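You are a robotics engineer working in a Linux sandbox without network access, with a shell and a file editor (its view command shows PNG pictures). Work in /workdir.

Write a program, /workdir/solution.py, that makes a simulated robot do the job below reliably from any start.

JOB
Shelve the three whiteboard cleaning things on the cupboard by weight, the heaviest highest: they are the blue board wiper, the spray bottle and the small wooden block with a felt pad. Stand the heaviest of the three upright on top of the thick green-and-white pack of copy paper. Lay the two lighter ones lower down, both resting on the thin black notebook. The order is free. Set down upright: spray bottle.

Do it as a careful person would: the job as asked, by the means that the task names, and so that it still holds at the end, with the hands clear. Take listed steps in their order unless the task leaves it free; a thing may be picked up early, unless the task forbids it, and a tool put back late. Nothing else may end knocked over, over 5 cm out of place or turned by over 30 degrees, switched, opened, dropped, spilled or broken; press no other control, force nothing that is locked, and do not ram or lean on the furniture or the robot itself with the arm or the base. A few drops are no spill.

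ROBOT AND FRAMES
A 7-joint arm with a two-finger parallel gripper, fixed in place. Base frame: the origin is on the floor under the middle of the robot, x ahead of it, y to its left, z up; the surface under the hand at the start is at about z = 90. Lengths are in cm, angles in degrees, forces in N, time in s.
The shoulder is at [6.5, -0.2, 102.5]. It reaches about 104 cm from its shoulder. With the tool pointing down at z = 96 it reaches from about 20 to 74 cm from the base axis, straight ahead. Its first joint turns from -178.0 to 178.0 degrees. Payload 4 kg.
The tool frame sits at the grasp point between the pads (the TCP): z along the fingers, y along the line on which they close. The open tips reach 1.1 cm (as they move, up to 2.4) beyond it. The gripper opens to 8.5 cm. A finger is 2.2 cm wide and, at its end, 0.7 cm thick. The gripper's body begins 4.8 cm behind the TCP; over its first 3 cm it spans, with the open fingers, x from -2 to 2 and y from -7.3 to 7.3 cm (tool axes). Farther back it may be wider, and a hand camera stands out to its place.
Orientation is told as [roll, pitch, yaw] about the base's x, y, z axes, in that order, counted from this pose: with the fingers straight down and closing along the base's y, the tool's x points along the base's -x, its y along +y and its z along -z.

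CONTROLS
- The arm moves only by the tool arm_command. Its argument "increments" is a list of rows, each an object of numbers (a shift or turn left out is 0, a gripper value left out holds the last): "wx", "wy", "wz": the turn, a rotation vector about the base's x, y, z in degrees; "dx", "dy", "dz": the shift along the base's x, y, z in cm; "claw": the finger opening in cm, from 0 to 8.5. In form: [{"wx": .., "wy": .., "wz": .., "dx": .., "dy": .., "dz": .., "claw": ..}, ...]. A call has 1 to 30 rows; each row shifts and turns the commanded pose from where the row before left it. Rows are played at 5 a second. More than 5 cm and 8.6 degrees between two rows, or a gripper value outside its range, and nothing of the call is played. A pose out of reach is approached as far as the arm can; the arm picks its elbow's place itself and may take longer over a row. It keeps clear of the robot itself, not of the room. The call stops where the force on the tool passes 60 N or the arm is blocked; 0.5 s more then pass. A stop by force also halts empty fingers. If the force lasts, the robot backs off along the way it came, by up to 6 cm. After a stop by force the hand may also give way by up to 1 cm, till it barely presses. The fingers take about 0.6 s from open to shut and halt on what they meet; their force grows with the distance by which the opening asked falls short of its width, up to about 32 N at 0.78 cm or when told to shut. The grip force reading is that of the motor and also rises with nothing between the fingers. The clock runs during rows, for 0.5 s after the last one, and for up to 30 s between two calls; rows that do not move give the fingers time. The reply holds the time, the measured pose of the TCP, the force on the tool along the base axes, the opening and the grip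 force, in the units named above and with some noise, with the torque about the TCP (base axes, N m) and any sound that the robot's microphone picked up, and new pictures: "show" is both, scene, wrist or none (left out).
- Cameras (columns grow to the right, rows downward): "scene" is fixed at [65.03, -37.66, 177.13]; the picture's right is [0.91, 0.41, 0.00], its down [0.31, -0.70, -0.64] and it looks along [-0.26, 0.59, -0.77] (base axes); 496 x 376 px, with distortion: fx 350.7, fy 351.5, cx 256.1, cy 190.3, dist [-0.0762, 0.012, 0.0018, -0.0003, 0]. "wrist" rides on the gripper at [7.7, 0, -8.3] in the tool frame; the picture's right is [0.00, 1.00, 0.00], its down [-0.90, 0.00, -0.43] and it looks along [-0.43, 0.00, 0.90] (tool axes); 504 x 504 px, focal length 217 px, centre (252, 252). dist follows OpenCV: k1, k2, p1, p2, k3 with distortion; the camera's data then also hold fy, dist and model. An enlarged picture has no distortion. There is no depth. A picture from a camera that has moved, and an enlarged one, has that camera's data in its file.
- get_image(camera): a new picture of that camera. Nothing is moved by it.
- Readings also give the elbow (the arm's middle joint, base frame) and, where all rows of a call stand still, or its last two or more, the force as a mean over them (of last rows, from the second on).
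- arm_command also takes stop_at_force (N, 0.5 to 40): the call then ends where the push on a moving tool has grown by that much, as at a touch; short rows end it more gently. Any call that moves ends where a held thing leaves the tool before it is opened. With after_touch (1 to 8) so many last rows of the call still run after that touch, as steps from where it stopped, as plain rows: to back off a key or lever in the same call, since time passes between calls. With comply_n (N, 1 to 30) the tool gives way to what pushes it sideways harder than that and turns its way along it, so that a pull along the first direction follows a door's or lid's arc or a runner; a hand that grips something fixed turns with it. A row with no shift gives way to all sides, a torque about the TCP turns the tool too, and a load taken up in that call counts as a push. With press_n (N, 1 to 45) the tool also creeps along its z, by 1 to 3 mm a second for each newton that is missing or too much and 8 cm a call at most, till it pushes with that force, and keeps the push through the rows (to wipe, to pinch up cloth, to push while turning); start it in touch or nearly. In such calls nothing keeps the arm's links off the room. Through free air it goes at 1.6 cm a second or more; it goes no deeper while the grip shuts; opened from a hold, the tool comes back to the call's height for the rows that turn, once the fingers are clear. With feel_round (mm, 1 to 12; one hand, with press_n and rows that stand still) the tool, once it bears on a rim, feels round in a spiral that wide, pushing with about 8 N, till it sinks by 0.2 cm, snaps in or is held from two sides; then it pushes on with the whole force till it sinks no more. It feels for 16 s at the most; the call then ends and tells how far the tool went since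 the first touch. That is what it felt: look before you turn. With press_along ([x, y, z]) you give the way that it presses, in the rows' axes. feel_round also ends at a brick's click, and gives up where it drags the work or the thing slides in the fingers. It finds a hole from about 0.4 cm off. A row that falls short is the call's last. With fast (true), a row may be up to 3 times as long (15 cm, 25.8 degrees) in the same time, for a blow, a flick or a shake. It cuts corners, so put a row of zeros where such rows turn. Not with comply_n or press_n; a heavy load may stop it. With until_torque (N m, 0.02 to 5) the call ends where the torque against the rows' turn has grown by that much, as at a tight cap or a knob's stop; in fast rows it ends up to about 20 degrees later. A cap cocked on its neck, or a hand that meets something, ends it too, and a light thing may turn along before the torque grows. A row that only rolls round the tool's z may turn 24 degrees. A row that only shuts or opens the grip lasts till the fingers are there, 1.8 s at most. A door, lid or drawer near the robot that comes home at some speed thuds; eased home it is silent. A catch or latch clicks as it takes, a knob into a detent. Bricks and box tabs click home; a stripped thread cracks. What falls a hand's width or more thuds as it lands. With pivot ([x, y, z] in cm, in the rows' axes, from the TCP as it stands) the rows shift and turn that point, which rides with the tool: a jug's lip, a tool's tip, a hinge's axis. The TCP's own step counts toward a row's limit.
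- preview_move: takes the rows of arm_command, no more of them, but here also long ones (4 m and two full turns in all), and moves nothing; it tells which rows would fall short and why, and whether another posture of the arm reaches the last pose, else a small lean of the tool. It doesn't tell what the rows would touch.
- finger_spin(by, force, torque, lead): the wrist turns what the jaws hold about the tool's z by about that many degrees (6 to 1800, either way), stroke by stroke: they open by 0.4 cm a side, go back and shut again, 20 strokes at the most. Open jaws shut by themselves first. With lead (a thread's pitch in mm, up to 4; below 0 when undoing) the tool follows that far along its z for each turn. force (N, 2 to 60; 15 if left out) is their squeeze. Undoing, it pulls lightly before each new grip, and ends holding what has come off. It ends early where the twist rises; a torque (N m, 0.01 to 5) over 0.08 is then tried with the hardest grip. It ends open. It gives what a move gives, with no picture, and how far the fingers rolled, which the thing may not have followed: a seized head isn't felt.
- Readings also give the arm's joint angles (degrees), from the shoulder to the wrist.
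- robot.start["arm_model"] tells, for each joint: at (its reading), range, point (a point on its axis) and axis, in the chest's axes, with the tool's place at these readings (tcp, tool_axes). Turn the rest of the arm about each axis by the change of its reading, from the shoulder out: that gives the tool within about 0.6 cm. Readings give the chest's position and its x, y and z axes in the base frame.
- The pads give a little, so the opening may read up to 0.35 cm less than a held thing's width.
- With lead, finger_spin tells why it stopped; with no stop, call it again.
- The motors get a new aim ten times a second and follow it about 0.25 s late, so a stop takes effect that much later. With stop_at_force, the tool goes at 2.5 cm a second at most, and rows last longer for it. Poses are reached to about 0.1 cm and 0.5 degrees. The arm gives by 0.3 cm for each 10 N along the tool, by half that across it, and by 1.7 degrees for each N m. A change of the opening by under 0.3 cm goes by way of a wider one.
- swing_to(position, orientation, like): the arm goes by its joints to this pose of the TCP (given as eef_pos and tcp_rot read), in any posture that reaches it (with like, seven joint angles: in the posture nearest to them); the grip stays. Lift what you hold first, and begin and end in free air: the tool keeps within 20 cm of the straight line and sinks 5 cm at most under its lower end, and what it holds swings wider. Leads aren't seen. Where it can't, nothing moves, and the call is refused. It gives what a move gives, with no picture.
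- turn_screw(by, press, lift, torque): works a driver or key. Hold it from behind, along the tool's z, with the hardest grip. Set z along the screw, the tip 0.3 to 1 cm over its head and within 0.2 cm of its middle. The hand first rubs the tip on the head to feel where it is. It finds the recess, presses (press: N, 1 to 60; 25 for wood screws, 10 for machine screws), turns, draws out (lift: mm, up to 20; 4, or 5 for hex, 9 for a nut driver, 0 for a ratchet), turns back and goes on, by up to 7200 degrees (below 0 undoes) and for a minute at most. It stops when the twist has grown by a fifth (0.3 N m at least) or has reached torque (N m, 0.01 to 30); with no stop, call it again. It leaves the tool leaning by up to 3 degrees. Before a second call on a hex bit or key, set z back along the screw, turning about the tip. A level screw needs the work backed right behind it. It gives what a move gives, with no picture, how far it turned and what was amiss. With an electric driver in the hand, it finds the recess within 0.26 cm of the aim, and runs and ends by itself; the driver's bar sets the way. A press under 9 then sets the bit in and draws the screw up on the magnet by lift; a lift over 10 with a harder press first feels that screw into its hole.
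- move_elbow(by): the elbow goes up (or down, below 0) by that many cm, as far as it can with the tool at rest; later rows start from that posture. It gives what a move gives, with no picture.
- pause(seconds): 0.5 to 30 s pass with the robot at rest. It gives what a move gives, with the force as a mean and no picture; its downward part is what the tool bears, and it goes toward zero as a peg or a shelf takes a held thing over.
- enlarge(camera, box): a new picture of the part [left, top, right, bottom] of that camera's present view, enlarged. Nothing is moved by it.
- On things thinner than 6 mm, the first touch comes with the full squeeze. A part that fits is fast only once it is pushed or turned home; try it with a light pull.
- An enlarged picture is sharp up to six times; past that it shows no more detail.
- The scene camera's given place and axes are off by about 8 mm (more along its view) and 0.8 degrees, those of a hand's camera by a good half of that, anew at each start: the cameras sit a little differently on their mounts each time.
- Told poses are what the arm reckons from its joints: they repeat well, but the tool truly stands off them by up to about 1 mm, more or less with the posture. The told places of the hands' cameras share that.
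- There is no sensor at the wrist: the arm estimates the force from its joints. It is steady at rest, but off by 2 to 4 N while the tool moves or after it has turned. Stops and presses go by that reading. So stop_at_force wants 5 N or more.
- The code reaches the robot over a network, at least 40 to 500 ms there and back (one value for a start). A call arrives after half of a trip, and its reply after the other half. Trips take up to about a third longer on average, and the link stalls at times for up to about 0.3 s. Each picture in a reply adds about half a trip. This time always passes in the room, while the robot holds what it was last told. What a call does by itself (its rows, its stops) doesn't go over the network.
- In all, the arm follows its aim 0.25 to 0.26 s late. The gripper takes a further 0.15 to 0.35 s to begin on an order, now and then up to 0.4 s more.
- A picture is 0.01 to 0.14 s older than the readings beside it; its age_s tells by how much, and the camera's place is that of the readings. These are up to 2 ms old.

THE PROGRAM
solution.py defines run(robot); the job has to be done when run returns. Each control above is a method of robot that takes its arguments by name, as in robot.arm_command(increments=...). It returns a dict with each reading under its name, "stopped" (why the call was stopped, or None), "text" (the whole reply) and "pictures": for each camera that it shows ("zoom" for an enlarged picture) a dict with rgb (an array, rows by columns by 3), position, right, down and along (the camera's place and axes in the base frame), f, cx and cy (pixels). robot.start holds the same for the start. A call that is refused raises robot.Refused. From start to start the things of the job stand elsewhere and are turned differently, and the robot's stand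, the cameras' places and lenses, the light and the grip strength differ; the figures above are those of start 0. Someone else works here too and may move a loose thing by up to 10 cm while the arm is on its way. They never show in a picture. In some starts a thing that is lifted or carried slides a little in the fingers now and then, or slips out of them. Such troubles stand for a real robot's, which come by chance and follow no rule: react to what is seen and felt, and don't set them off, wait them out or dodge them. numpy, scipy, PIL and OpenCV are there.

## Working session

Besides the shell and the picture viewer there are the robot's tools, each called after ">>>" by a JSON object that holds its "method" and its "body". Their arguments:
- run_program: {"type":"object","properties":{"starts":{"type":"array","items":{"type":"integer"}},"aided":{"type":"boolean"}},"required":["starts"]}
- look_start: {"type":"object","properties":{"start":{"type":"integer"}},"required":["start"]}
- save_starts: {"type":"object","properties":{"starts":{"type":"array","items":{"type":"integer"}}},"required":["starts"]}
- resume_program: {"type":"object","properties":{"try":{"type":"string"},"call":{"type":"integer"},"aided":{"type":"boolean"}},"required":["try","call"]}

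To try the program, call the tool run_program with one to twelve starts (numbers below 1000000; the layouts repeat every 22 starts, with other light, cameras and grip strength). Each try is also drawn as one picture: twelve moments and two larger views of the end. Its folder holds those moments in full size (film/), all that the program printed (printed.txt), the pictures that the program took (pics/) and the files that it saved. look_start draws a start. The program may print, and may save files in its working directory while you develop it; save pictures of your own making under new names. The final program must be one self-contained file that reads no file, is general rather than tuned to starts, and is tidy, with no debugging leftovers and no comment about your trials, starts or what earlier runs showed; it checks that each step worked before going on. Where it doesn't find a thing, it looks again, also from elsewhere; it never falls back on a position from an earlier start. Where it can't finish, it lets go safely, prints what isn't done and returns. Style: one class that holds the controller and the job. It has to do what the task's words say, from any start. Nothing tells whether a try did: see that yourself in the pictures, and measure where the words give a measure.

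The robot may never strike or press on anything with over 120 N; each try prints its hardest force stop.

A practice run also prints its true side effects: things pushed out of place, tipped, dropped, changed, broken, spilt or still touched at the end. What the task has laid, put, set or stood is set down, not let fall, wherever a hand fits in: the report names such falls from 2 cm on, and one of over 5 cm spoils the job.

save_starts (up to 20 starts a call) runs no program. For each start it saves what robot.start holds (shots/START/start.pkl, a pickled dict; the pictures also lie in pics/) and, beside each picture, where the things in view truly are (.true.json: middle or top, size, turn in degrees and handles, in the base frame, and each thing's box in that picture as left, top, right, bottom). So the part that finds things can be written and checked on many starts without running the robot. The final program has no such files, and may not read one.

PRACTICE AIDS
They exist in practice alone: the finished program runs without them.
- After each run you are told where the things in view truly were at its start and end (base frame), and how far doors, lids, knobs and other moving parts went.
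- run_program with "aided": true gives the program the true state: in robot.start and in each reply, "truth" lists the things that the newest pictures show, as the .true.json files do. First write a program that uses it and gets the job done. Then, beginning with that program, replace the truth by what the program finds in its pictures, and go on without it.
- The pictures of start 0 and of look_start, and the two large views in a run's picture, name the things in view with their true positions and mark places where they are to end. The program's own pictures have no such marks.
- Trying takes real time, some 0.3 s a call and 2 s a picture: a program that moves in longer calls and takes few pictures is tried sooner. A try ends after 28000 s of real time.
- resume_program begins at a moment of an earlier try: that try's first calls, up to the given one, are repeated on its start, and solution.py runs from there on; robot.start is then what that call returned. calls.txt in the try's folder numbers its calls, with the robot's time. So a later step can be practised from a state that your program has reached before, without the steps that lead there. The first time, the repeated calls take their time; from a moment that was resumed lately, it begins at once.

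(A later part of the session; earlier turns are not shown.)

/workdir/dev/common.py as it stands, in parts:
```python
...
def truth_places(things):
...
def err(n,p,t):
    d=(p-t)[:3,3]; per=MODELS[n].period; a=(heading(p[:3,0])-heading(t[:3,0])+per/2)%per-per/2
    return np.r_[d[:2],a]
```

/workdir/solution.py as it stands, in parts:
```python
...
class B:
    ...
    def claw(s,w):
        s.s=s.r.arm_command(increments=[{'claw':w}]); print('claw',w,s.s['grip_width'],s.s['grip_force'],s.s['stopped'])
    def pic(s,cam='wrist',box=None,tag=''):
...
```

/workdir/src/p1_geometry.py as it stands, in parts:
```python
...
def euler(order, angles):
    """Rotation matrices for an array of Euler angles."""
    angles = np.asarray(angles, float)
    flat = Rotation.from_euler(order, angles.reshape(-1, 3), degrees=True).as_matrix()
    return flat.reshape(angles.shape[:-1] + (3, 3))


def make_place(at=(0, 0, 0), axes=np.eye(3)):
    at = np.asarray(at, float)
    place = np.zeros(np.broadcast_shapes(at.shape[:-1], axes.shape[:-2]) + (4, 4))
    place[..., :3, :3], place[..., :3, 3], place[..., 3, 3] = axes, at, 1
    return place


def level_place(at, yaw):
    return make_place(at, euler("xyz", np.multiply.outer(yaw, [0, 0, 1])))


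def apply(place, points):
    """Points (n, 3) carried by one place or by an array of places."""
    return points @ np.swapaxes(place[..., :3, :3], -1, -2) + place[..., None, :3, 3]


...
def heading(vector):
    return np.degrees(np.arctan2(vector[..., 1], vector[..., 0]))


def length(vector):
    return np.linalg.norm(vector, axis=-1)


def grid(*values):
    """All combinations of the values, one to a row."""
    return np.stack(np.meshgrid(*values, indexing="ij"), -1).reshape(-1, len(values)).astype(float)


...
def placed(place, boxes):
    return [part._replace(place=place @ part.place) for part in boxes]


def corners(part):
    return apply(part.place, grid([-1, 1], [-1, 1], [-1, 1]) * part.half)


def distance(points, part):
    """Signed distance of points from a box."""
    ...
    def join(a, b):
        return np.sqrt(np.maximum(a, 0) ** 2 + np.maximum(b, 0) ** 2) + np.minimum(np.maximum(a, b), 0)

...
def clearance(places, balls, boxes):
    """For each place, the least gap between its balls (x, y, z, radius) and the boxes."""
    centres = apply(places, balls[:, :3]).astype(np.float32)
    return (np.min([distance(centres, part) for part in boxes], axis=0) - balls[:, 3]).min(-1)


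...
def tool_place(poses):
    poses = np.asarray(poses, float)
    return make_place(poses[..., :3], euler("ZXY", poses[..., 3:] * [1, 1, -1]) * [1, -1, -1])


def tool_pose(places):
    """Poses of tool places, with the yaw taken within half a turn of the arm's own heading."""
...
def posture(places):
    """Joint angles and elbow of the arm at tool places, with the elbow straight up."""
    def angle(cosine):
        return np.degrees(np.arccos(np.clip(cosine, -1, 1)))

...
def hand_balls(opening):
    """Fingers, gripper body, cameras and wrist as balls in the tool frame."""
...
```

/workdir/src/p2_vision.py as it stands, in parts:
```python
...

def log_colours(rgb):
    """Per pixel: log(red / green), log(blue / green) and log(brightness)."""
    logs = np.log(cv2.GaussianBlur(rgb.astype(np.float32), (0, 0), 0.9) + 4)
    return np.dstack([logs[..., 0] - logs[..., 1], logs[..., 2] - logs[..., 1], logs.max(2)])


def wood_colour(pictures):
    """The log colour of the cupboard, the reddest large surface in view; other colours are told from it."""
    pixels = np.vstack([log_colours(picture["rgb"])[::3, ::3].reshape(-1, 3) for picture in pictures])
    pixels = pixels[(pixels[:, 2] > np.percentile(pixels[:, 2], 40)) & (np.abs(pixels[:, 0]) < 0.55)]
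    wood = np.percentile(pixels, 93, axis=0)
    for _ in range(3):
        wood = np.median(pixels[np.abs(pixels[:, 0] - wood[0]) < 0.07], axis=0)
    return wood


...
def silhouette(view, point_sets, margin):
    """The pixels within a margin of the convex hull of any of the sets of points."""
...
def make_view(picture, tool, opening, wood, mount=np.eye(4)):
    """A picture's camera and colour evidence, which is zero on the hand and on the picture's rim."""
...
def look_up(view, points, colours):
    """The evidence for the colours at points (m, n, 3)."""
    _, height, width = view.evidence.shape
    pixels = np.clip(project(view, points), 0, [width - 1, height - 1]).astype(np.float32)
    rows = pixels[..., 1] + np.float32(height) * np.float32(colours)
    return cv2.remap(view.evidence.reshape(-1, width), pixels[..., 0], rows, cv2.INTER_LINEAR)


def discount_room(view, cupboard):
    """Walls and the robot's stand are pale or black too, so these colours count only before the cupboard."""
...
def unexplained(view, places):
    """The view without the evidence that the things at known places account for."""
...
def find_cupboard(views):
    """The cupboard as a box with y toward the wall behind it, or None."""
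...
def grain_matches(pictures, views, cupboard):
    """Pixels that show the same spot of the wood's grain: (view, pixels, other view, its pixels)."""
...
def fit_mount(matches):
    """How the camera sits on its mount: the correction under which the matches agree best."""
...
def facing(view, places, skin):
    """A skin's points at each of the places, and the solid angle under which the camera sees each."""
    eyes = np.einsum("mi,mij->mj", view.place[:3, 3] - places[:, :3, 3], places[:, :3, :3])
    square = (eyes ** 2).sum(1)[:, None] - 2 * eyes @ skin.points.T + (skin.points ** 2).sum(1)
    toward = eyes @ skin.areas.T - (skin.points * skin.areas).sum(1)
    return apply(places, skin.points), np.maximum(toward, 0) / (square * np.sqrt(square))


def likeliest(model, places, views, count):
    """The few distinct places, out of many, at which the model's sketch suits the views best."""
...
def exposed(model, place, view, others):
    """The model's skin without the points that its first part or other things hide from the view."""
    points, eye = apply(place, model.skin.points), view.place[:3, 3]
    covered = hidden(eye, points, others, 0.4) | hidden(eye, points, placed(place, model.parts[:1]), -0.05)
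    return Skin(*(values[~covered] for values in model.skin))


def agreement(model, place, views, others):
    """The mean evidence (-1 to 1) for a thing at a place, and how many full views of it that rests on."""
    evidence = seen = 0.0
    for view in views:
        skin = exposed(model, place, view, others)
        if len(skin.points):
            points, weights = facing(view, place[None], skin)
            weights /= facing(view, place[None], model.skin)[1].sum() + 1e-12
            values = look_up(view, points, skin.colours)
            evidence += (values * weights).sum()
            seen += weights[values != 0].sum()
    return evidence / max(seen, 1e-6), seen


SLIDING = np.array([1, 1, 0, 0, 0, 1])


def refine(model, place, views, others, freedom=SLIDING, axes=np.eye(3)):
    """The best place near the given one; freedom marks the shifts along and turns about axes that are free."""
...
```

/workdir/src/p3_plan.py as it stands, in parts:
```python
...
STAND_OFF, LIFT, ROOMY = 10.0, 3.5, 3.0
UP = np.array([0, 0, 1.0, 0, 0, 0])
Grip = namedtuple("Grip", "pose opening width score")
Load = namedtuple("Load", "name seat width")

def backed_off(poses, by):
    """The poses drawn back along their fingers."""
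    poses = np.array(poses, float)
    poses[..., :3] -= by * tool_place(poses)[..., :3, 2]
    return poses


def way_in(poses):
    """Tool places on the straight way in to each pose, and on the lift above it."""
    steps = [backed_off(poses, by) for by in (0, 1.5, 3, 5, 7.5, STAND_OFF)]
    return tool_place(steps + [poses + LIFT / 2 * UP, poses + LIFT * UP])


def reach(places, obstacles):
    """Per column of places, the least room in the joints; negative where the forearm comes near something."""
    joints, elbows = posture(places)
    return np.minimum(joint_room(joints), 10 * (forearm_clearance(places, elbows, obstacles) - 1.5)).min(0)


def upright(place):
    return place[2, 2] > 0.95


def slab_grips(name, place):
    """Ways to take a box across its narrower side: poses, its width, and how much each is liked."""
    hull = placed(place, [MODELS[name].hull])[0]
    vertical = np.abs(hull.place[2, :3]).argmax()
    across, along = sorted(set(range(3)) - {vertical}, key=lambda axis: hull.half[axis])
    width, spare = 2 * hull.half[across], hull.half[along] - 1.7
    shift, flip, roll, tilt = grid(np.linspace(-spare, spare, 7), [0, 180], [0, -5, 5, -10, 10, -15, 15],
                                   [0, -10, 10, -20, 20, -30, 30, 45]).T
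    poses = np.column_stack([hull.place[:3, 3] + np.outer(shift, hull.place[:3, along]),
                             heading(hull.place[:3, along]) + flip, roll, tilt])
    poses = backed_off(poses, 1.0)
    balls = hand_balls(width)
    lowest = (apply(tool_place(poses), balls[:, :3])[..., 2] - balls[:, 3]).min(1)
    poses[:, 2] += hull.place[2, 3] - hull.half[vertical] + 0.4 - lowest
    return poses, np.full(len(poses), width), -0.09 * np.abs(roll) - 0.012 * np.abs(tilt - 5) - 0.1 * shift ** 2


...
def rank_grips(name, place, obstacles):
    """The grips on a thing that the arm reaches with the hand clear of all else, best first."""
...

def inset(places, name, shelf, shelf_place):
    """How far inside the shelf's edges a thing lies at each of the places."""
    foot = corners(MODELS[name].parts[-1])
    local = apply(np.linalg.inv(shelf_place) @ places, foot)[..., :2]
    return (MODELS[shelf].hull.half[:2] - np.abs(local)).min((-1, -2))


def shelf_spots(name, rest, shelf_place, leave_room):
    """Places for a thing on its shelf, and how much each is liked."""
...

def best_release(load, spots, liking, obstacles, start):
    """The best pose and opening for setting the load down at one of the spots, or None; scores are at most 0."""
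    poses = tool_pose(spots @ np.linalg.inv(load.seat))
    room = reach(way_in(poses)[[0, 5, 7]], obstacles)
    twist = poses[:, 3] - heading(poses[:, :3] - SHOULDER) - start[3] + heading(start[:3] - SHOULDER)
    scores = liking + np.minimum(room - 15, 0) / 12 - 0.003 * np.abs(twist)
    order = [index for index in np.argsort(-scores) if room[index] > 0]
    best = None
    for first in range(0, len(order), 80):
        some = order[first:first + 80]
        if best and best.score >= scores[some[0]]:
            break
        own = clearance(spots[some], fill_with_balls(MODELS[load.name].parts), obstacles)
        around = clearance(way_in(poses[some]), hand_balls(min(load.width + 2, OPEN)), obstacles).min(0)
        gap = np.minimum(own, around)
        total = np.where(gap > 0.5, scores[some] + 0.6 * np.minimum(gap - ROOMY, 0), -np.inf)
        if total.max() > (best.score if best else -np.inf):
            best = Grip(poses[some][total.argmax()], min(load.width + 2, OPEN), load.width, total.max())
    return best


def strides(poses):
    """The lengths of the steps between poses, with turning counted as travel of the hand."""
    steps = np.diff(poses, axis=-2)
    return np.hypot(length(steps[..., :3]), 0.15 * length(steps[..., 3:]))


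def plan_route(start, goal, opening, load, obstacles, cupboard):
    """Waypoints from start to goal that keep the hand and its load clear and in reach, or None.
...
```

```bash
cd /workdir && python3 - <<'EOF'
p='src/p2_vision.py'; s=open(p).read()
a=s.index('def agreement('); b=s.index('SLIDING =')
s=s[:a]+'''def agreement(model, place, views, others):
    """How well the views bear out that a thing is at a place."""
    evidence = seen = total = 0.0
    for view in views:
        skin = exposed(model, place, view, others)
        if len(skin.points):
            points, weights = facing(view, place[None], skin)
            shares = weights / (facing(view, place[None], model.skin)[1].sum() + 1e-12)
            values = look_up(view, points, skin.colours)
            evidence += (values * shares).sum()
            seen += shares[values != 0].sum()
            total += (values * weights).sum()
    return Agreement(evidence / max(seen, 1e-6), seen, total)


'''+s[b:]
s=s.rstrip('\n')+'''


def moved_by(name, place, other):
    """The farthest that any corner of a thing has moved between two places."""
    points = corners(MODELS[name].hull) * (MODELS[name].period > 1)
    return length(apply(place, points) - apply(other, points)).max()


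def support(points, known):
    """The height of the surface below each of the points."""
    heights = np.full(len(points), TOP)
    for shelf in {PACK, NOTEBOOK} & set(known):
        half = MODELS[shelf].hull.half
        above = (np.abs(apply(np.linalg.inv(known[shelf]), points)[:, :2]) < half[:2]).all(1)
        heights[above] = TOP + 2 * half[2]
    return heights


def locate(name, rests, region, views, known):
    """Where in a region the views show a thing, lying in one of the given ways; None if nowhere."""
    model = MODELS[name]
    others = [part for other, place in known.items() for part in placed(place, MODELS[other].parts)]
    views = [unexplained(view, known) for view in views]
    step = np.clip(0.7 * model.hull.half[:2].min(), 1, 3)
    spots = grid(*(np.arange(-half, half, step) for half in region.half[:2]), [0], range(0, model.period, 20))
    level = level_place(apply(region.place, spots[:, :3]) * [1, 1, 0], spots[:, 3])
    fits = []
    for rest in rests:
        places = level @ rest
        middles = apply(places, model.parts[-1].place[None, :3, 3])[:, 0]
        heights = support(middles, known if name in SHELF else {})
        places[:, 2, 3] += heights
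        middles[:, 2] += heights
        free = np.all([distance(middles, part) > model.hull.half.min() - 1 for part in others + ROBOT_BODY], axis=0)
        for place in likeliest(model, places[free], views, 4):
            place = refine(model, place, views, others)
            fits.append((agreement(model, place, views, others), place))
    fit, place = max(fits, key=lambda pair: pair[0].total)
    return place if fit.mean > PRESENT and fit.seen > IN_VIEW else None


'''
s=s.replace('''def log_colours(rgb)''','''PRESENT, IN_VIEW = 0.12, 0.35

# Mean evidence (-1 to 1), the number of whole views it rests on, and evidence summed over solid angle.
Agreement = namedtuple("Agreement", "mean seen total")


def log_colours(rgb)''')
open(p,'w').write(s)
p='src/p3_plan.py'; s=open(p).read()
s=s.replace('''def strides(poses)''','''def lookout(azimuth, radius=44, height=36, tilt=15):
    """A pose high over the cupboard from which the hand camera looks down on it."""
    x, y, _ = SHOULDER + radius * level_place((0, 0, 0), azimuth)[:3, 0]
    return np.array([x, y, TOP + height, azimuth, 0, tilt])


def strides(poses)''')
open(p,'w').write(s)
EOF
cat > src/p4_job.py <<'EOF'
# ----------------------------------------------------------------------------------------- the job

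HOP, TOUCH, PATIENCE = 25.0, 6.0, 14


class Setback(Exception):
    """A step did not work out and has to be planned anew."""


class Shelver:
    """Drives the arm, keeps track of the things on the cupboard and shelves them."""

    def __init__(self, robot):
        self.robot = robot
        self.reading = robot.start
        self.aim = self.tool
        self.load = None
        self.wood = self.mount = self.cupboard = None
        self.places = {}
        self.lost = set(MODELS)
        self.sightings = {name: [] for name in MODELS}
        self.surveys = 0

    # ---- moving

    @property
    def tool(self):
        return make_place(self.reading["eef_pos"], euler("xyz", self.reading["tcp_rot"]) * [-1, 1, -1])

    @property
    def pose(self):
        return tool_pose(self.aim)

    @property
    def opening(self):
        return float(np.clip(round(self.reading["grip_width"], 1), 0, OPEN))

    def play(self, places, **guard):
        """Moves through tool places, one to a row, and tells whether a guarded move ended at a touch."""
        rows = []
        for place in places:
            turn = Rotation.from_matrix(place[:3, :3] @ self.aim[:3, :3].T).as_rotvec(degrees=True)
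            shift = place[:3, 3] - self.aim[:3, 3]
            rows.append(dict(zip(("dx", "dy", "dz", "wx", "wy", "wz"), map(float, (*shift, *turn)))))
            self.aim = place
        self.reading = self.robot.arm_command(increments=rows, **guard)
        stopped, miss = self.reading["stopped"], self.tool - self.aim
        short = length(miss[:3, 3]) > 0.6 or np.abs(miss[:3, :3]).max() > 0.05
        if stopped or short:
            self.aim = self.tool
        if self.load and ("left the tool" in (stopped or "") or self.opening < 1):
            self.lose(self.load.name)
            raise Setback("the load slipped out of the fingers")
        if stopped and "as much as was asked" in stopped:
            return True
        if stopped or short:
            raise Setback(stopped or "the arm fell short of its aim")
        return False

    def move(self, goal, pace):
        """Goes straight to a pose, starting and ending gently, at most pace cm to a row."""
        start = self.pose
        step = goal - start
        rows = max(1.6 * length(step[:3]) / pace, 1.6 * np.abs(step[3:]).sum() / 8, 2)
        calls = int(np.ceil(rows / 30))
        eased = (1 - np.cos(np.linspace(0, np.pi, int(np.ceil(rows / calls)) + 1)[1:])) / 2
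        for call in range(calls):
            self.play(tool_place(start + np.outer((call + eased) / calls, step)))

    def creep(self, goal, pace):
        """Goes slowly toward a pose and tells whether something was touched on the way."""
        rows = int(np.clip(np.ceil(strides([self.pose, goal])[0] / pace), 2, 30))
        return self.play(tool_place(np.linspace(self.pose, goal, rows + 1)[1:]), stop_at_force=TOUCH)

    def set_fingers(self, opening):
        self.reading = self.robot.arm_command(increments=[{"claw": float(opening)}, {}])

    def borne(self):
        """The force on the resting tool."""
        self.reading = self.robot.pause(seconds=0.6)
        return np.array(self.reading["mean force"])

    def feel_toward(self, goal, pace):
        """Creeps toward a pose and tells whether it met something; a touch counts if it lasts or recurs."""
        free, last = self.borne(), None
        while self.creep(goal, pace):
            if length(self.borne() - free) > TOUCH - 1 or (last is not None and length(self.pose[:3] - last) < 0.3):
                return True
            last = self.pose[:3]
        return False

    def travel(self, goal, opening, watched):
        """Follows a planned route to a pose, looking about on the way; False if a watched thing has moved."""
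        route = None
        while route is None or len(route):
            if route is None:
                route = plan_route(self.pose, goal, opening, self.load, self.obstacles(), self.cupboard)
                if route is None:
                    raise Setback("no clear route was found")
                route = [pose for start, end, stride in zip(route, route[1:], strides(route))
                         for pose in np.linspace(start, end, int(stride / HOP) + 2)[1:]]
            self.move(route.pop(0), 2.0 if self.load else 4.0)
            moved = self.look()
            if moved & set(watched):
                return False
            if moved and route:
                route = None
        return True

    def withdraw(self):
        """Draws the hand back along its fingers, as far as there is room."""
        poses = np.array([backed_off(self.pose, by) for by in np.linspace(0, STAND_OFF, 11)])
        places, obstacles = tool_place(poses), self.obstacles()
        gaps, room = clearance(places, hand_balls(self.opening), obstacles), reach(places[None], obstacles)
        clear = np.cumprod((gaps > min(gaps[0], 1) - 0.7) & (room > min(room[0], 0) - 2))
        self.move(poses[clear.sum() - 1], 1.5)

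    # ---- seeing

    def known(self, *left_out):
        """The places of the things that are not lost."""
        return {name: place for name, place in self.places.items() if name not in self.lost | set(left_out)}

    def obstacles(self, *left_out):
        """The robot's body, the wall and each thing where it was last seen, without the load."""
        boxes = ROBOT_BODY + placed(self.cupboard.place, [box((-150, self.cupboard.half[1], 0), (150, 60, 150))])
        for name, place in self.places.items():
            if name not in left_out and not (self.load and name == self.load.name):
                boxes += placed(place, MODELS[name].parts)
        return boxes

    def lose(self, name):
        """Notes that a thing is no longer where it was thought to be."""
        if self.load and name == self.load.name:
            place = self.tool @ self.load.seat
            place[2, 3] += support(place[None, :3, 3], self.known())[0] - lowest(name, place)
            self.places[name], self.load = place, None
        self.lost.add(name)
        self.sightings[name] = []

    def snapshot(self):
        return self.robot.get_image(camera="wrist")["pictures"]["wrist"], self.tool, self.opening

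    def look(self):
        """Takes a picture, follows the known things in it and returns the names of those that have moved."""
        view = make_view(*self.snapshot(), self.wood, self.mount)
        discount_room(view, self.cupboard)
        held = [self.load.name] if self.load else []
        for name in held:
            self.places[name] = self.tool @ self.load.seat
            view.evidence[:, silhouette(view, map(corners, placed(self.places[name], MODELS[name].parts)), 8)] = 0
        moved = {name for name in self.known(*held) if not self.confirm(name, view)}
        for name in moved:
            self.lose(name)
        for name in self.lost:
            self.sightings[name] = self.sightings[name][-4:] + [view]
        for name in filter(moved.__contains__, MODELS):
            around = Box(make_place(self.places[name][:3, 3]), np.full(3, 13.0), 0.0)
            self.find(name, [rest_of(name, self.places[name])], around)
        return moved

    def confirm(self, name, view):
        """Improves a thing's place with a new view; False if the view shows that it isn't there any more."""
        model, place = MODELS[name], self.places[name]
        others = [part for other, at in self.known(name).items() for part in placed(at, MODELS[other].parts)]
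        before = agreement(model, place, [view], others)
        if before.seen < IN_VIEW:
            return True
        fitted = refine(model, place, [view], others)
        after = agreement(model, fitted, [view], others)
        self.trace("confirm", name, before, after, moved_by(name, place, fitted))  # DEV
        if after.mean < 0 or (moved_by(name, place, fitted) > 1.2 and after.mean > before.mean + 0.2):
            return False
        self.sightings[name] = self.sightings[name][-3:] + [view]
        self.places[name] = refine(model, place, self.sightings[name], others)
        return True

    def find(self, name, rests, region):
        place = locate(name, rests, region, self.sightings[name], self.known())
        self.trace("find", name, place)  # DEV
        if place is not None:
            self.places[name] = place
            self.lost.discard(name)

    def find_lost(self):
        """Searches the whole cupboard; a thing that was seen before may have fallen over since."""
        for name, model in MODELS.items():
            if name in self.lost:
                self.find(name, model.rests if name in self.places or self.surveys else model.rests[:1], self.cupboard)

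    def lookouts(self):
        """Three poses that overlook the cupboard, the nearer end first; they differ from survey to survey."""
        shift, radius, height, tilt = [(0, 44, 36, 15), (-8, 48, 38, 24), (5, 41, 35, 8)][self.surveys % 3]
        spots = apply(self.cupboard.place, np.outer([-0.55, 0, 0.55], [self.cupboard.half[0], 0, 0]))
        poses = [lookout(azimuth, radius, height, tilt)
                 for azimuth in np.clip(heading(spots - SHOULDER) + shift, -76, 76)]
        return min(poses, poses[::-1], key=lambda order: length(order[0][:2] - self.pose[:2]))

    def swing(self, pose):
        """Goes by the joints to a pose in free air, ending with the elbow up."""
        place = tool_place(pose)
        angles = Rotation.from_matrix(place[:3, :3] * [-1, 1, -1]).as_euler("xyz", degrees=True)
        try:
            self.reading = self.robot.swing_to(position=pose[:3].tolist(), orientation=angles.tolist(),
                                               like=posture(place)[0].tolist())
            self.aim = self.tool
        except self.robot.Refused:
            self.move(pose, 4.0)

    def get_bearings(self):
        """Overlooks the cupboard, calibrates the hand camera on it and finds the things."""
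        shots = [self.snapshot()]
        self.move(self.pose + max(TOP + 32 - self.pose[2], 0) * UP, 3.0)
        self.swing(lookout(np.clip(heading(self.pose[:3] - SHOULDER), -30, 35)))
        shots.append(self.snapshot())
        self.find_room(shots, np.eye(4))
        for pose in self.lookouts():
            self.move(pose, 4.0)
            shots.append(self.snapshot())
        views = self.find_room(shots, np.eye(4))
        mount = fit_mount(grain_matches([shot[0] for shot in shots], views, self.cupboard))
        views = self.find_room(shots, mount)
        for view in views:
            discount_room(view, self.cupboard)
        self.mount, self.sightings = mount, {name: views[1:] for name in MODELS}
        self.find_lost()

    def find_room(self, shots, mount):
        """Finds the cupboard and its colour in the snapshots, and returns them as views."""
        self.wood = wood_colour([shot[0] for shot in shots])
        views = [make_view(*shot, self.wood, mount) for shot in shots]
        self.cupboard = find_cupboard(views)
        if self.cupboard is None:
            raise Setback("the cupboard was not seen")
        return views

    def survey(self):
        """Looks the whole cupboard over again, from other places than the last time."""
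        self.surveys += 1
        for pose in self.lookouts():
            self.travel(pose, self.opening, [])
        self.find_lost()

    # ---- shelving

    def shelved(self, name):
        """Whether the pictures show a thing wholly on its shelf, and the bottle upright."""
        shelf = SHELF[name]
        if {name, shelf} & self.lost:
            return False
        place = self.places[name]
        return inset(place, name, shelf, self.places[shelf]) > 0 and (name != BOTTLE or upright(place))

    def spots(self, name, rest):
        """Places on its shelf for a thing, leaving room for what is still to come there."""
        waiting = [other for other in SHELF if other != name and SHELF[other] == SHELF[name]
                   and not self.shelved(other)]
        return shelf_spots(name, rest, self.places[SHELF[name]], bool(waiting))

    def choose_grip(self, name):
        """The grip that is best for taking a thing and for setting it down again."""
        place = self.places[name]
        spots, best, best_score = self.spots(name, rest_of(name, place)), None, -np.inf
        for grip in varied(rank_grips(name, place, self.obstacles(name)), 25):
            if grip.score <= best_score:
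                break
            release = best_release(hold(name, place, grip.pose, grip.width), *spots,
                                   self.obstacles(name, SHELF[name]), grip.pose)
            if release and grip.score + release.score > best_score:
                best, best_score = grip, grip.score + release.score
        if best is None:
            raise Setback(f"no grip on the {name} was found")
        return best

    def reach_for(self, name, grip):
        """Brings the open fingers round a thing, steering by pictures; False if it was moved meanwhile."""
        in_thing = np.linalg.inv(self.places[name]) @ tool_place(grip.pose)
        self.set_fingers(grip.opening)
        if not self.travel(backed_off(grip.pose, STAND_OFF), grip.opening, [name]):
            return False
        for start, end in ((STAND_OFF, 4.5), (4.5, 0)):
            pose = tool_pose(self.places[name] @ in_thing)
            if clearance(way_in(pose), hand_balls(grip.opening), self.obstacles(name)).min() < 0.1:
                raise Setback(f"the way to the {name} is not clear")
            self.move(backed_off(pose, start), 1.0)
            if self.feel_toward(backed_off(pose, end), 0.5):
                raise Setback(f"the hand touched something on its way to the {name}")
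            if name in self.look():
                self.withdraw()
                return False
        return True

    def grasp(self, name, grip):
        """Shuts the fingers and checks by their width that they hold the thing."""
        self.set_fingers(0)
        if abs(self.opening - grip.width) > 0.8:
            self.set_fingers(grip.opening)
            raise Setback(f"the fingers did not close on the {name} as expected")
        self.load = hold(name, self.places[name], self.pose, grip.width)

    def pick_up(self, name):
        grip = self.choose_grip(name)
        self.trace("grip", name, grip)  # DEV
        if self.reach_for(name, grip):
            self.grasp(name, grip)
            self.move(self.pose + LIFT * UP, 0.8)

    def put_away(self):
        """Carries the load to its shelf and sets it down there."""
        name, shelf = self.load.name, SHELF[self.load.name]
        if shelf in self.lost:
            raise Setback(f"the {shelf} is no longer where it was")
        release = best_release(self.load, *self.spots(name, self.load.rest), self.obstacles(shelf), self.pose)
        if release is None:
            raise Setback(f"no room for the {name} was found on the {shelf}")
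        self.trace("release", name, release)  # DEV
        if self.travel(release.pose + LIFT * UP, self.opening, MODELS):
            self.set_down(release)

    def put_aside(self):
        """Sets the load down on a free part of the cupboard top nearby."""
        here = self.tool @ self.load.seat
        release = best_release(self.load, *free_spots(here, self.load.rest, self.cupboard), self.obstacles(), self.pose)
        if release is None:
            raise Setback(f"no free spot for the {self.load.name} was found")
        if self.travel(release.pose + LIFT * UP, self.opening, MODELS):
            self.set_down(release)

    def set_down(self, release):
        """Lowers the load till it bears on something, lets go and draws back."""
        name = self.load.name
        if not self.feel_toward(release.pose - 1.0 * UP, 0.25):
            self.move(release.pose + LIFT * UP, 1.0)
            raise Setback(f"nothing was felt under the {name}")
        place = tool_place(release.pose) @ self.load.seat
        self.places[name], self.sightings[name], self.load = place, [], None
        self.set_fingers(release.opening)
        self.withdraw()
        self.look()

    def recover(self):
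        """After a setback, frees the hand and gets it clear."""
        if self.load:
            self.put_aside()
        elif self.mount is not None:
            self.withdraw()
            self.look()

    def undone(self):
        return [name for name in SHELF if not self.shelved(name)]

    def step(self, checked):
        """Does what is due next, and tells whether the cupboard has been looked over since the last change."""
        if self.mount is None:
            self.get_bearings()
        elif self.load:
            self.put_away()
            return False
        elif self.undone() and not {self.undone()[0], SHELF[self.undone()[0]]} & self.lost:
            self.pick_up(self.undone()[0])
            return False
        else:
            self.survey()
        return True

    def work(self):
        checked, troubled = False, False
        for _ in range(30):
            if checked and not self.undone():
                print("All three things are shelved.")
                return
            try:
                if troubled:
                    troubled = False
                    self.recover()
                checked = self.step(checked)
            except (Setback, self.robot.Refused) as setback:
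                print(f"Setback: {setback}")
                troubled = True
        print("Not done:", self.undone())


def run(robot):
    Shelver(robot).work()
EOF
python3 - <<'EOF'
p='/workdir/src/p3_plan.py'; s=open(p).read()
s=s.replace('Load = namedtuple("Load", "name seat width")','Load = namedtuple("Load", "name seat rest width")')
s=s.replace('''def slab_grips(name''','''def lowest(name, place):
    """The height of the surface on which a thing rests."""
    return place[2, 3] - rest_of(name, place)[2, 3]


def rest_of(name, place):
    """Which of its ways of resting a thing is nearest to."""
    return max(MODELS[name].rests, key=lambda rest: rest[2, :3] @ place[2, :3])


def hold(name, place, pose, width):
    """A thing as it sits in fingers that have shut on it and so rolled it square to their pads."""
    return Load(name, np.linalg.inv(tool_place(pose * [1, 1, 1, 1, 0, 1])) @ place, rest_of(name, place), width)


def slab_grips(name''')
s=s.replace('''def inset(places''','''def varied(grips, count):
    """The first few grips that each differ clearly from those before."""
    chosen = []
    for grip in grips:
        if len(chosen) < count and all(strides([grip.pose, other.pose])[0] > 2 for other in chosen):
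            chosen.append(grip)
    return chosen


def inset(places''')
s=s.replace('''def best_release(load''','''def free_spots(near, rest, cupboard):
    """Places for a thing on the cupboard top, and how much each is liked."""
    spots = grid(*(np.arange(8 - half, half - 8, 3) for half in cupboard.half[:2]), [TOP / 2], range(0, 360, 30))
    places = cupboard.place @ level_place(spots[:, :3], spots[:, 3]) @ rest
    return places, -0.05 * length(places[:, :3, 3] - near[:3, 3])


def best_release(load''')
open(p,'w').write(s)
EOF
cat > dev/devtail.py <<'EOF'


import pickle as _pickle, time as _time, traceback as _tb
class _Proxy:
    def __init__(s, robot):
        s._r = robot; s.start = robot.start; s.Refused = robot.Refused; s.log = [("start", {}, dict(robot.start), 0)]
    def __getattr__(s, name):
        def call(**k):
            try: r = getattr(s._r, name)(**k)
            except s._r.Refused as e:
                s.log.append((name, k, {"refused": str(e)}, _time.process_time())); raise
            s.log.append((name, k, dict(r), _time.process_time())); return r
        return call
def _plain(x):
    return tuple(_plain(y) for y in x) if isinstance(x, tuple) else x
def _trace(self, *a):
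    self.robot.log.append(("trace", _plain(a), {"places": {k: v.copy() for k, v in self.places.items()}, "lost": set(self.lost), "load": _plain(self.load), "mount": self.mount, "wood": self.wood, "cupboard": _plain(self.cupboard)}, _time.process_time()))
Shelver.trace = _trace
def run(robot):
    p = _Proxy(robot); s = Shelver(p)
    try:
        if "_hook" in globals(): _hook(s)
        s.work()
    except Exception: print(_tb.format_exc()[-1500:])
    finally:
        s.trace("end"); _pickle.dump(p.log, open("log.pkl", "wb"))
EOF
cat > dev/build.py <<'EOF'
import glob,sys
src='\n\n\n'.join(open(f).read().strip('\n') for f in sorted(glob.glob('/workdir/src/p*.py')))+'\n'
if 'final' in sys.argv: src=''.join(l for l in src.splitlines(True) if not l.rstrip().endswith('# DEV'))
else:
    src+=open('/workdir/dev/devtail.py').read()
    for a in sys.argv[1:]: src+=open(a).read()
open('/workdir/solution.py','w').write(src); compile(src,'solution.py','exec'); print(len(src.splitlines()),'lines')
EOF
python3 dev/build.py
```

```text
1257 lines
```

>>> {"method": "run_program", "body": {"starts": [18], "aided": true}}

```text
start 18: the program ran to its end; ended at 519 s after 276 calls; force stops 0; side effects: none; picture: runs/008_start18/film.png
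truly, at the start (base frame, cm): alcohol spray bottle middle [53.4, 41.9, 101.2], turned -168.0 degrees; ream of paper middle [62.2, 6.7, 92.6], turned -39.0 degrees; felt cleaning block middle [31.2, 43.2, 91.2], turned -161.0 degrees; notebook middle [41.2, 25.7, 90.6], turned -35.0 degrees; board wiper middle [16.9, 41.1, 91.3], turned 150.0 degrees; glue stick middle [26.4, 37.7, 94.8], turned 45.0 degrees; book middle [22.4, 54.4, 101.7], turned -45.0 degrees; book middle [19.8, 57.0, 101.7], turned -45.0 degrees; alcohol spray bottle trigger middle [56.4, 42.6, 108.0], turned to -0.0 degrees (shut 0.0, open 20.0); book middle [17.2, 59.6, 101.7], turned -45.0 degrees
truly, at the end (base frame, cm): alcohol spray bottle middle [63.2, 6.0, 106.4], turned 155.0 degrees; ream of paper middle [62.2, 6.7, 92.6], turned -39.0 degrees; felt cleaning block middle [45.9, 29.8, 92.5], turned 144.0 degrees; notebook middle [41.2, 25.7, 90.6], turned -35.0 degrees; board wiper middle [38.4, 21.7, 92.6], turned 146.0 degrees; book middle [22.4, 54.4, 101.7], turned -45.0 degrees; book middle [19.8, 57.0, 101.7], turned -45.0 degrees; book middle [17.2, 59.6, 101.7], turned -45.0 degrees; glue stick middle [26.4, 37.7, 94.8], turned 45.0 degrees
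truly, parts that move: alcohol spray bottle trigger turns from 0 (shut) to 20 (open) degrees: -0 at the start, -0 to -0 on the way, -0 at the end
Setback: the load slipped out of the fingers
Setback: the notebook is no longer where it was
Not done: ['board wiper', 'felt block']
```

```bash
cd /workdir/dev && cat > lg.py <<'EOF'
from common import *
def load(run): return pickle.load(open(sorted(glob.glob(f'/workdir/runs/*{run}/log.pkl'))[-1],'rb'))
def toolof(r): return make_place(r["eef_pos"], euler("xyz", r["tcp_rot"]) * [-1, 1, -1])
if __name__=='__main__':
  L=load(sys.argv[1]); lo,hi=(int(sys.argv[2]),int(sys.argv[3])) if len(sys.argv)>3 else (0,9999); n=-1; conf=''; T={}; full='-v' in sys.argv
  for name,k,r,t in L:
    if name!='trace': n+=1
    if 'truth' in r: T.update(truth_places(r['truth']))
    if not lo<=n<=hi: continue
    if name=='trace':
        if k[0]=='confirm': conf+=' %s %.2f>%.2f(%.1f) %.1f;'%(k[1][:4],k[2][0],k[3][0],k[2][1],k[4]); continue
    if conf and full: print('     ',conf)
    conf=''
    if name=='trace':
        if k[0]=='find': print('   find',k[1],None if k[2] is None else (k[2][:3,3],k[2][2,2].round(1),err(k[1],k[2],T[k[1]]) if k[1] in T else ''))
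        elif k[0] in('grip','release'): print('  ',k[0],k[1],k[2][0].round(1),np.round(k[2][1:],1))
        else: print('  ',*k)
    elif 'eef_pos' in r:
        inc=k.get('increments',[])
        print(n,name[:5],len(inc) or '','claw' if inc and 'claw' in inc[0] else 'G' if 'stop_at_force' in k else '','t%.0f'%r['clock'],*( ('F',r['mean force']) if name=='pause' else (tool_pose(toolof(r)).round(1),'w',r['grip_width'],'fz',r['ft_force'][2])),(r.get('stopped') or '')[:60])
    else: print(n,name[:9],r.get('refused',''))
EOF
python3 lg.py start18 0 100 -v
```

```text
0 start   t0 [ 26.5  26.7 117.6 180.    0.   -0. ] w 8.53 fz 0.0 
1 get_image 
2 arm_c 3  t2 [ 26.5  26.7 122.  180.   -0.1  -0. ] w 8.53 fz -1.1 
3 swing   t9 [ 42.   25.2 126.   35.1   0.   14.8] w 8.53 fz -2.6 
4 get_image 
5 arm_c 7  t12 [ 49.    9.9 126.   12.9   0.2  15. ] w 8.53 fz -2.4 
6 get_image 
7 arm_c 9  t14 [ 38.5  29.7 126.   42.1  -0.3  15.2] w 8.53 fz -2.3 
8 get_image 
9 arm_c 10  t17 [ 18.7  42.1 126.   72.8  -0.3  15.1] w 8.53 fz -3.9 
10 get_image 
   find pack of copy paper (array([62.4 ,  6.39, 90.  ]), np.float64(1.0), array([ 0.2 , -0.31,  0.38]))
   find notebook (array([41.4 , 25.69, 90.  ]), np.float64(1.0), array([ 0.2 , -0.01, -0.67]))
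   find books (array([19.42, 57.3 , 90.  ]), np.float64(1.0), array([-0.4 ,  0.3 ,  1.02]))
   find spray bottle (array([52.3 , 41.61, 90.  ]), np.float64(1.0), array([-0.27, -0.11,  1.71]))
   find board wiper (array([16.89, 40.84, 90.  ]), np.float64(1.0), array([-0.01, -0.26,  0.03]))
   find glue stick (array([25.93, 37.58, 90.  ]), np.float64(1.0), array([-0.47, -0.12,  0.48]))
   find felt block (array([31.14, 43.41, 90.  ]), np.float64(1.0), array([-0.06,  0.21,  0.66]))
   grip spray bottle [ 52.3  41.6 111.4  13.7   0.   30. ] [7.2 2.4 6.4]
11 arm_c 2 claw t26 [ 18.7  42.1 126.   73.3  -0.2  15.1] w 7.24 fz -3.5 
12 arm_c 8  t29 [ 33.1  41.3 123.   43.4   0.1  22.8] w 7.21 fz -3.2 
13 get_image 
       pack 0.93>0.93(0.6) 0.9; note 0.68>0.72(0.6) 0.5; book 0.51>0.55(0.8) 0.7; spra 0.34>0.41(0.9) 1.3; boar 0.50>0.68(0.6) 0.9; glue -0.01>-0.01(1.0) 0.1; felt 0.66>0.67(1.0) 0.2;
   find glue stick None
14 arm_c 8  t32 [ 47.5  40.4 120.1  13.9   0.1  30. ] w 7.21 fz -4.3 
15 get_image 
       pack 0.86>0.87(0.8) 1.1; note 0.78>0.86(0.5) 0.6; spra 0.65>0.66(0.7) 0.1; felt 0.59>0.70(0.8) 0.9;
16 arm_c 2  t34 [ 47.3  40.6 120.   12.1   0.1  30.1] w 7.21 fz -3.4 
17 pause   t36 F [0.39, -5.49, -3.69] 
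18 arm_c 11 G t39 [ 50.   41.2 115.2  12.1   0.1  30.1] w 7.21 fz 0.6 
19 get_image 
       pack 0.91>0.92(0.6) 0.2; spra 0.73>0.79(0.8) 0.3;
20 arm_c 2  t41 [ 50.1  41.2 115.4  12.1   0.1  30.1] w 7.21 fz 0.3 
21 pause   t42 F [0.41, 2.04, 0.39] 
22 arm_c 9 G t44 [ 52.3  41.7 111.5  12.1   0.1  30.1] w 7.21 fz 0.5 
23 get_image 
       pack 0.89>0.91(0.4) 0.2; spra 0.62>0.66(0.8) 0.1;
24 arm_c 2 claw t47 [ 52.3  41.7 111.5  12.1   0.1  30.2] w 2.4 fz -0.1 
25 arm_c 7  t49 [ 52.3  41.7 114.9  12.1   0.1  30.1] w 2.4 fz -6.0 
   release spray bottle [ 62.    6.5 116.6 -24.8   0.   30. ] [ 4.4  2.4 -0. ]
26 arm_c 11  t53 [ 53.7  30.  119.5  -8.3  -0.2  30.4] w 2.4 fz -4.5 
27 get_image 
       pack 0.78>0.80(1.0) 0.7;
28 arm_c 10  t56 [ 57.8  18.3 119.8 -16.7   0.   30.2] w 2.4 fz -5.7 
29 get_image 
       pack 0.71>0.71(0.5) 0.2;
30 arm_c 10  t59 [ 62.    6.4 120.2 -24.6   0.1  30.1] w 2.4 fz -5.2 
31 get_image 
32 pause   t61 F [-0.15, 0.75, -5.21] 
33 arm_c 18 G t63 [ 62.    6.5 119.4 -24.7   0.2  30.2] w 2.4 fz -2.7 stopped in row 6: the force on the tool changed by as much a
34 pause   t64 F [0.51, -0.37, -3.11] 
35 arm_c 16 G t66 [ 62.    6.4 119.4 -24.7   0.2  30.1] w 2.4 fz -2.5 stopped in row 3: the force on the tool changed by as much a
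36 pause   t67 F [0.29, 0.01, -3.12] 
37 arm_c 2 claw t69 [ 62.    6.4 119.4 -25.2   0.2  30.1] w 4.43 fz -0.7 
38 arm_c 11  t72 [ 57.4   8.5 128.1 -25.2   0.2  30.2] w 4.48 fz -0.4 
39 get_image 
       pack 0.72>0.72(0.6) 0.8; spra 0.78>0.81(0.7) 0.3;
   grip board wiper [ 18.   40.4  92.7 151.2  -5.   -0. ] [8.5 5.2 5.3]
40 arm_c 2 claw t75 [ 57.4   8.5 128.  -25.2   0.2  30.1] w 8.48 fz -0.7 
41 arm_c 15  t78 [ 44.1  18.9 119.6  33.7  -1.6  20.3] w 8.48 fz 0.7 
42 get_image 
       pack 0.77>0.77(0.8) 0.3; note 0.78>0.78(1.0) 0.2; spra 0.59>0.65(0.5) 0.6; boar 0.76>0.81(0.9) 0.9; felt 0.66>0.66(1.0) 0.3;
43 arm_c 15  t83 [ 30.8  29.2 111.1  92.6  -3.7  10.2] w 8.48 fz 0.3 
44 get_image 
       note 0.85>0.85(0.9) 0.4; boar 0.70>0.72(1.0) 0.4; felt 0.75>0.75(1.0) 0.2;
45 arm_c 15  t87 [ 17.6  39.6 102.6 151.   -5.4   0.2] w 8.48 fz 3.0 
46 get_image 
       boar 0.72>0.74(1.0) 0.4; felt 0.34>0.51(0.6) 0.6;
47 arm_c 2  t89 [ 17.4  39.5 102.6 151.   -5.4   0.2] w 8.48 fz 2.8 
48 pause   t90 F [0.29, 1.08, 2.64] 
49 arm_c 11 G t93 [ 17.6  39.9  97.2 151.   -5.4   0.2] w 8.48 fz 0.3 
50 get_image 
       boar 0.74>0.75(1.0) 0.2; felt 0.28>0.49(0.4) 0.6;
51 arm_c 2  t95 [ 17.7  39.9  97.2 150.5  -5.4   0.2] w 8.48 fz 0.3 
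52 pause   t96 F [-1.27, -0.94, 0.21] 
53 arm_c 10 G t99 [ 17.8  40.1  92.6 150.5  -5.3   0.2] w 8.48 fz 0.1 
54 get_image 
       boar 0.74>0.76(1.0) 0.4;
55 arm_c 2 claw t102 [ 17.8  40.1  92.7 150.5  -5.4   0.2] w 5.37 fz -0.2 
56 arm_c 7  t104 [ 17.9  40.2  96.2 150.5  -5.4   0.2] w 5.37 fz -0.4 
   release board wiper [ 45.2  28.6  94.  143.7   0.   -0. ] [ 7.2  5.2 -0.3]
57 arm_c 6  t106 [ 16.4  35.5  99.6 179.2  -5.1  -0. ] w 5.21 fz 0.3 
58 get_image 
59 arm_c 12  t110 [ 26.6  25.6  99.6 145.6  -2.7   0.1] w 5.21 fz -0.1 
60 get_image 
       felt -0.49>-0.04(0.7) 6.9;
   find felt block None
   release board wiper [ 45.2  28.6  94.  143.7   0.   -0. ] [ 7.2  5.2 -0.2]
61 arm_c 8  t114 [ 35.3  27.4  97.1 145.7  -1.5  -0.1] w 0.0 fz -0.2 stopped in row 8: the held thing left the tool; the commande
62 arm_c 11  t117 [ 35.1  27.2 107.  145.7  -1.5  -0.1] w 0.0 fz -2.4 
63 get_image 
       note 0.49>0.57(0.8) 1.0;
64 arm_c 11  t120 [ 30.6  35.4 117.6 105.3  -0.5  12.3] w 0.0 fz -1.8 
65 get_image 
       note 0.74>0.79(0.4) 0.7;
66 arm_c 11  t124 [ 26.1  43.6 128.   65.2  -0.2  23.9] w 0.0 fz -2.8 
67 get_image 
       pack 0.76>0.75(0.4) 0.9; note 0.65>0.68(0.4) 2.2; book 0.41>0.42(1.0) 0.3;
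68 arm_c 6  t127 [ 35.8  35.5 127.9  50.1  -0.1  24. ] w 0.0 fz -2.8 
69 get_image 
       pack 0.77>0.77(0.7) 0.4; note 0.74>0.82(0.6) 2.7; book 0.50>0.51(0.9) 0.5; spra 0.68>0.75(0.4) 0.7;
70 arm_c 6  t130 [ 45.4  27.4 127.9  34.9   0.2  24.1] w 0.0 fz -1.6 
71 get_image 
       pack 0.78>0.78(0.7) 0.2; note 0.56>0.63(0.4) 1.4; book 0.46>0.55(0.5) 0.4; spra 0.53>0.56(0.6) 0.4;
72 arm_c 10  t133 [ 53.8   4.6 128.    5.5  -0.1  24. ] w 0.0 fz -3.1 
73 get_image 
       pack 0.67>0.69(0.6) 0.5; note 0.80>0.78(0.4) 0.4; spra 0.83>0.83(0.9) 0.1;
   find board wiper (array([32.31, 28.77, 90.  ]), np.float64(1.0), array([-0.09, -0.83, -5.31]))
   find glue stick (array([26.09, 37.54, 90.  ]), np.float64(1.0), array([-0.31, -0.16,  0.01]))
   find felt block (array([31.14, 43.31, 90.  ]), np.float64(1.0), array([-0.06,  0.11,  0.59]))
   grip board wiper [ 30.5  30.3  92.5 -40.3   0.  -10. ] [8.5 5.2 5.3]
74 arm_c 2 claw t152 [ 53.8   4.6 128.    5.5  -0.1  24. ] w 8.53 fz -2.7 
75 arm_c 9  t155 [ 42.8  17.  115.2 -17.6   0.2   7.2] w 8.53 fz -2.1 
76 get_image 
       pack 0.70>0.72(0.7) 0.8; note 0.72>0.74(1.0) 1.2; boar 0.43>0.69(1.0) 2.0; glue 0.66>0.73(0.8) 0.2;
   find board wiper (array([31.69, 30.09, 90.  ]), np.float64(1.0), array([-0.71,  0.49, -0.03]))
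   grip board wiper [ 30.8  30.7  92.5 -35.    0.  -10. ] [8.5 5.2 6. ]
77 arm_c 2 claw t158 [ 42.8  16.9 115.2 -17.6   0.3   7.1] w 8.53 fz -2.2 
78 arm_c 9  t160 [ 32.2  29.7 102.3 -35.3  -0.1 -10. ] w 8.53 fz -0.9 
79 get_image 
       note 0.72>0.79(0.7) 1.1; boar 0.84>0.86(1.0) 0.4; glue 0.63>0.70(1.0) 0.5; felt 0.41>0.70(0.6) 0.8;
80 arm_c 2  t162 [ 32.6  29.5 102.4 -35.3   0.  -10. ] w 8.53 fz -1.1 
81 pause   t163 F [-0.05, 0.34, -1.22] 
82 arm_c 12 G t166 [ 31.7  30.1  96.9 -35.3   0.  -10.1] w 8.53 fz -0.4 
83 get_image 
       note 0.68>0.73(0.6) 0.8; boar 0.88>0.89(1.0) 0.2; glue 0.68>0.66(0.4) 0.6;
84 arm_c 2  t168 [ 31.7  30.2  96.9 -34.8   0.  -10. ] w 8.53 fz -0.4 
85 pause   t170 F [0.17, -2.36, -0.44] 
86 arm_c 10 G t172 [ 31.   30.6  92.5 -34.8   0.  -10.1] w 8.53 fz 1.4 
87 get_image 
       note 0.50>0.67(0.5) 1.0; boar 0.91>0.93(1.0) 0.1;
88 arm_c 2 claw t175 [ 31.   30.6  92.6 -34.8   0.  -10. ] w 5.21 fz 1.1 
89 arm_c 7  t177 [ 31.   30.5  96.  -34.8   0.  -10. ] w 5.21 fz -0.3 
   release board wiper [ 44.5  30.4  93.8 -34.5   0.  -10. ] [ 7.2  5.2 -0.2]
90 arm_c 3  t179 [ 34.2  31.4  97.  -33.5   0.  -10. ] w 5.21 fz -0.1 
91 get_image 
       note 0.85>0.85(0.5) 0.8;
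92 arm_c 9  t182 [ 44.6  30.4  97.3 -34.4   0.  -10. ] w 5.21 fz 0.3 
93 get_image 
94 pause   t184 F [-1.16, 0.71, 0.14] 
95 arm_c 18 G t188 [ 44.5  30.4  93.9 -34.4   0.  -10. ] w 5.21 fz 0.8 stopped in row 17: the force on the tool changed by as much 
96 pause   t190 F [0.77, 0.0, 0.75] 
97 arm_c 5 G t191 [ 44.5  30.4  93.8 -34.4  -0.  -10.3] w 5.21 fz 1.3 stopped in row 3: the force on the tool changed by as much a
98 pause   t192 F [-0.26, -0.03, 0.83] 
99 arm_c 2 claw t194 [ 44.5  30.4  93.9 -34.7  -0.1 -10. ] w 7.16 fz 0.3 
100 arm_c 11  t197 [ 46.   29.4 103.7 -34.7   0.  -10. ] w 7.16 fz 1.1 
```

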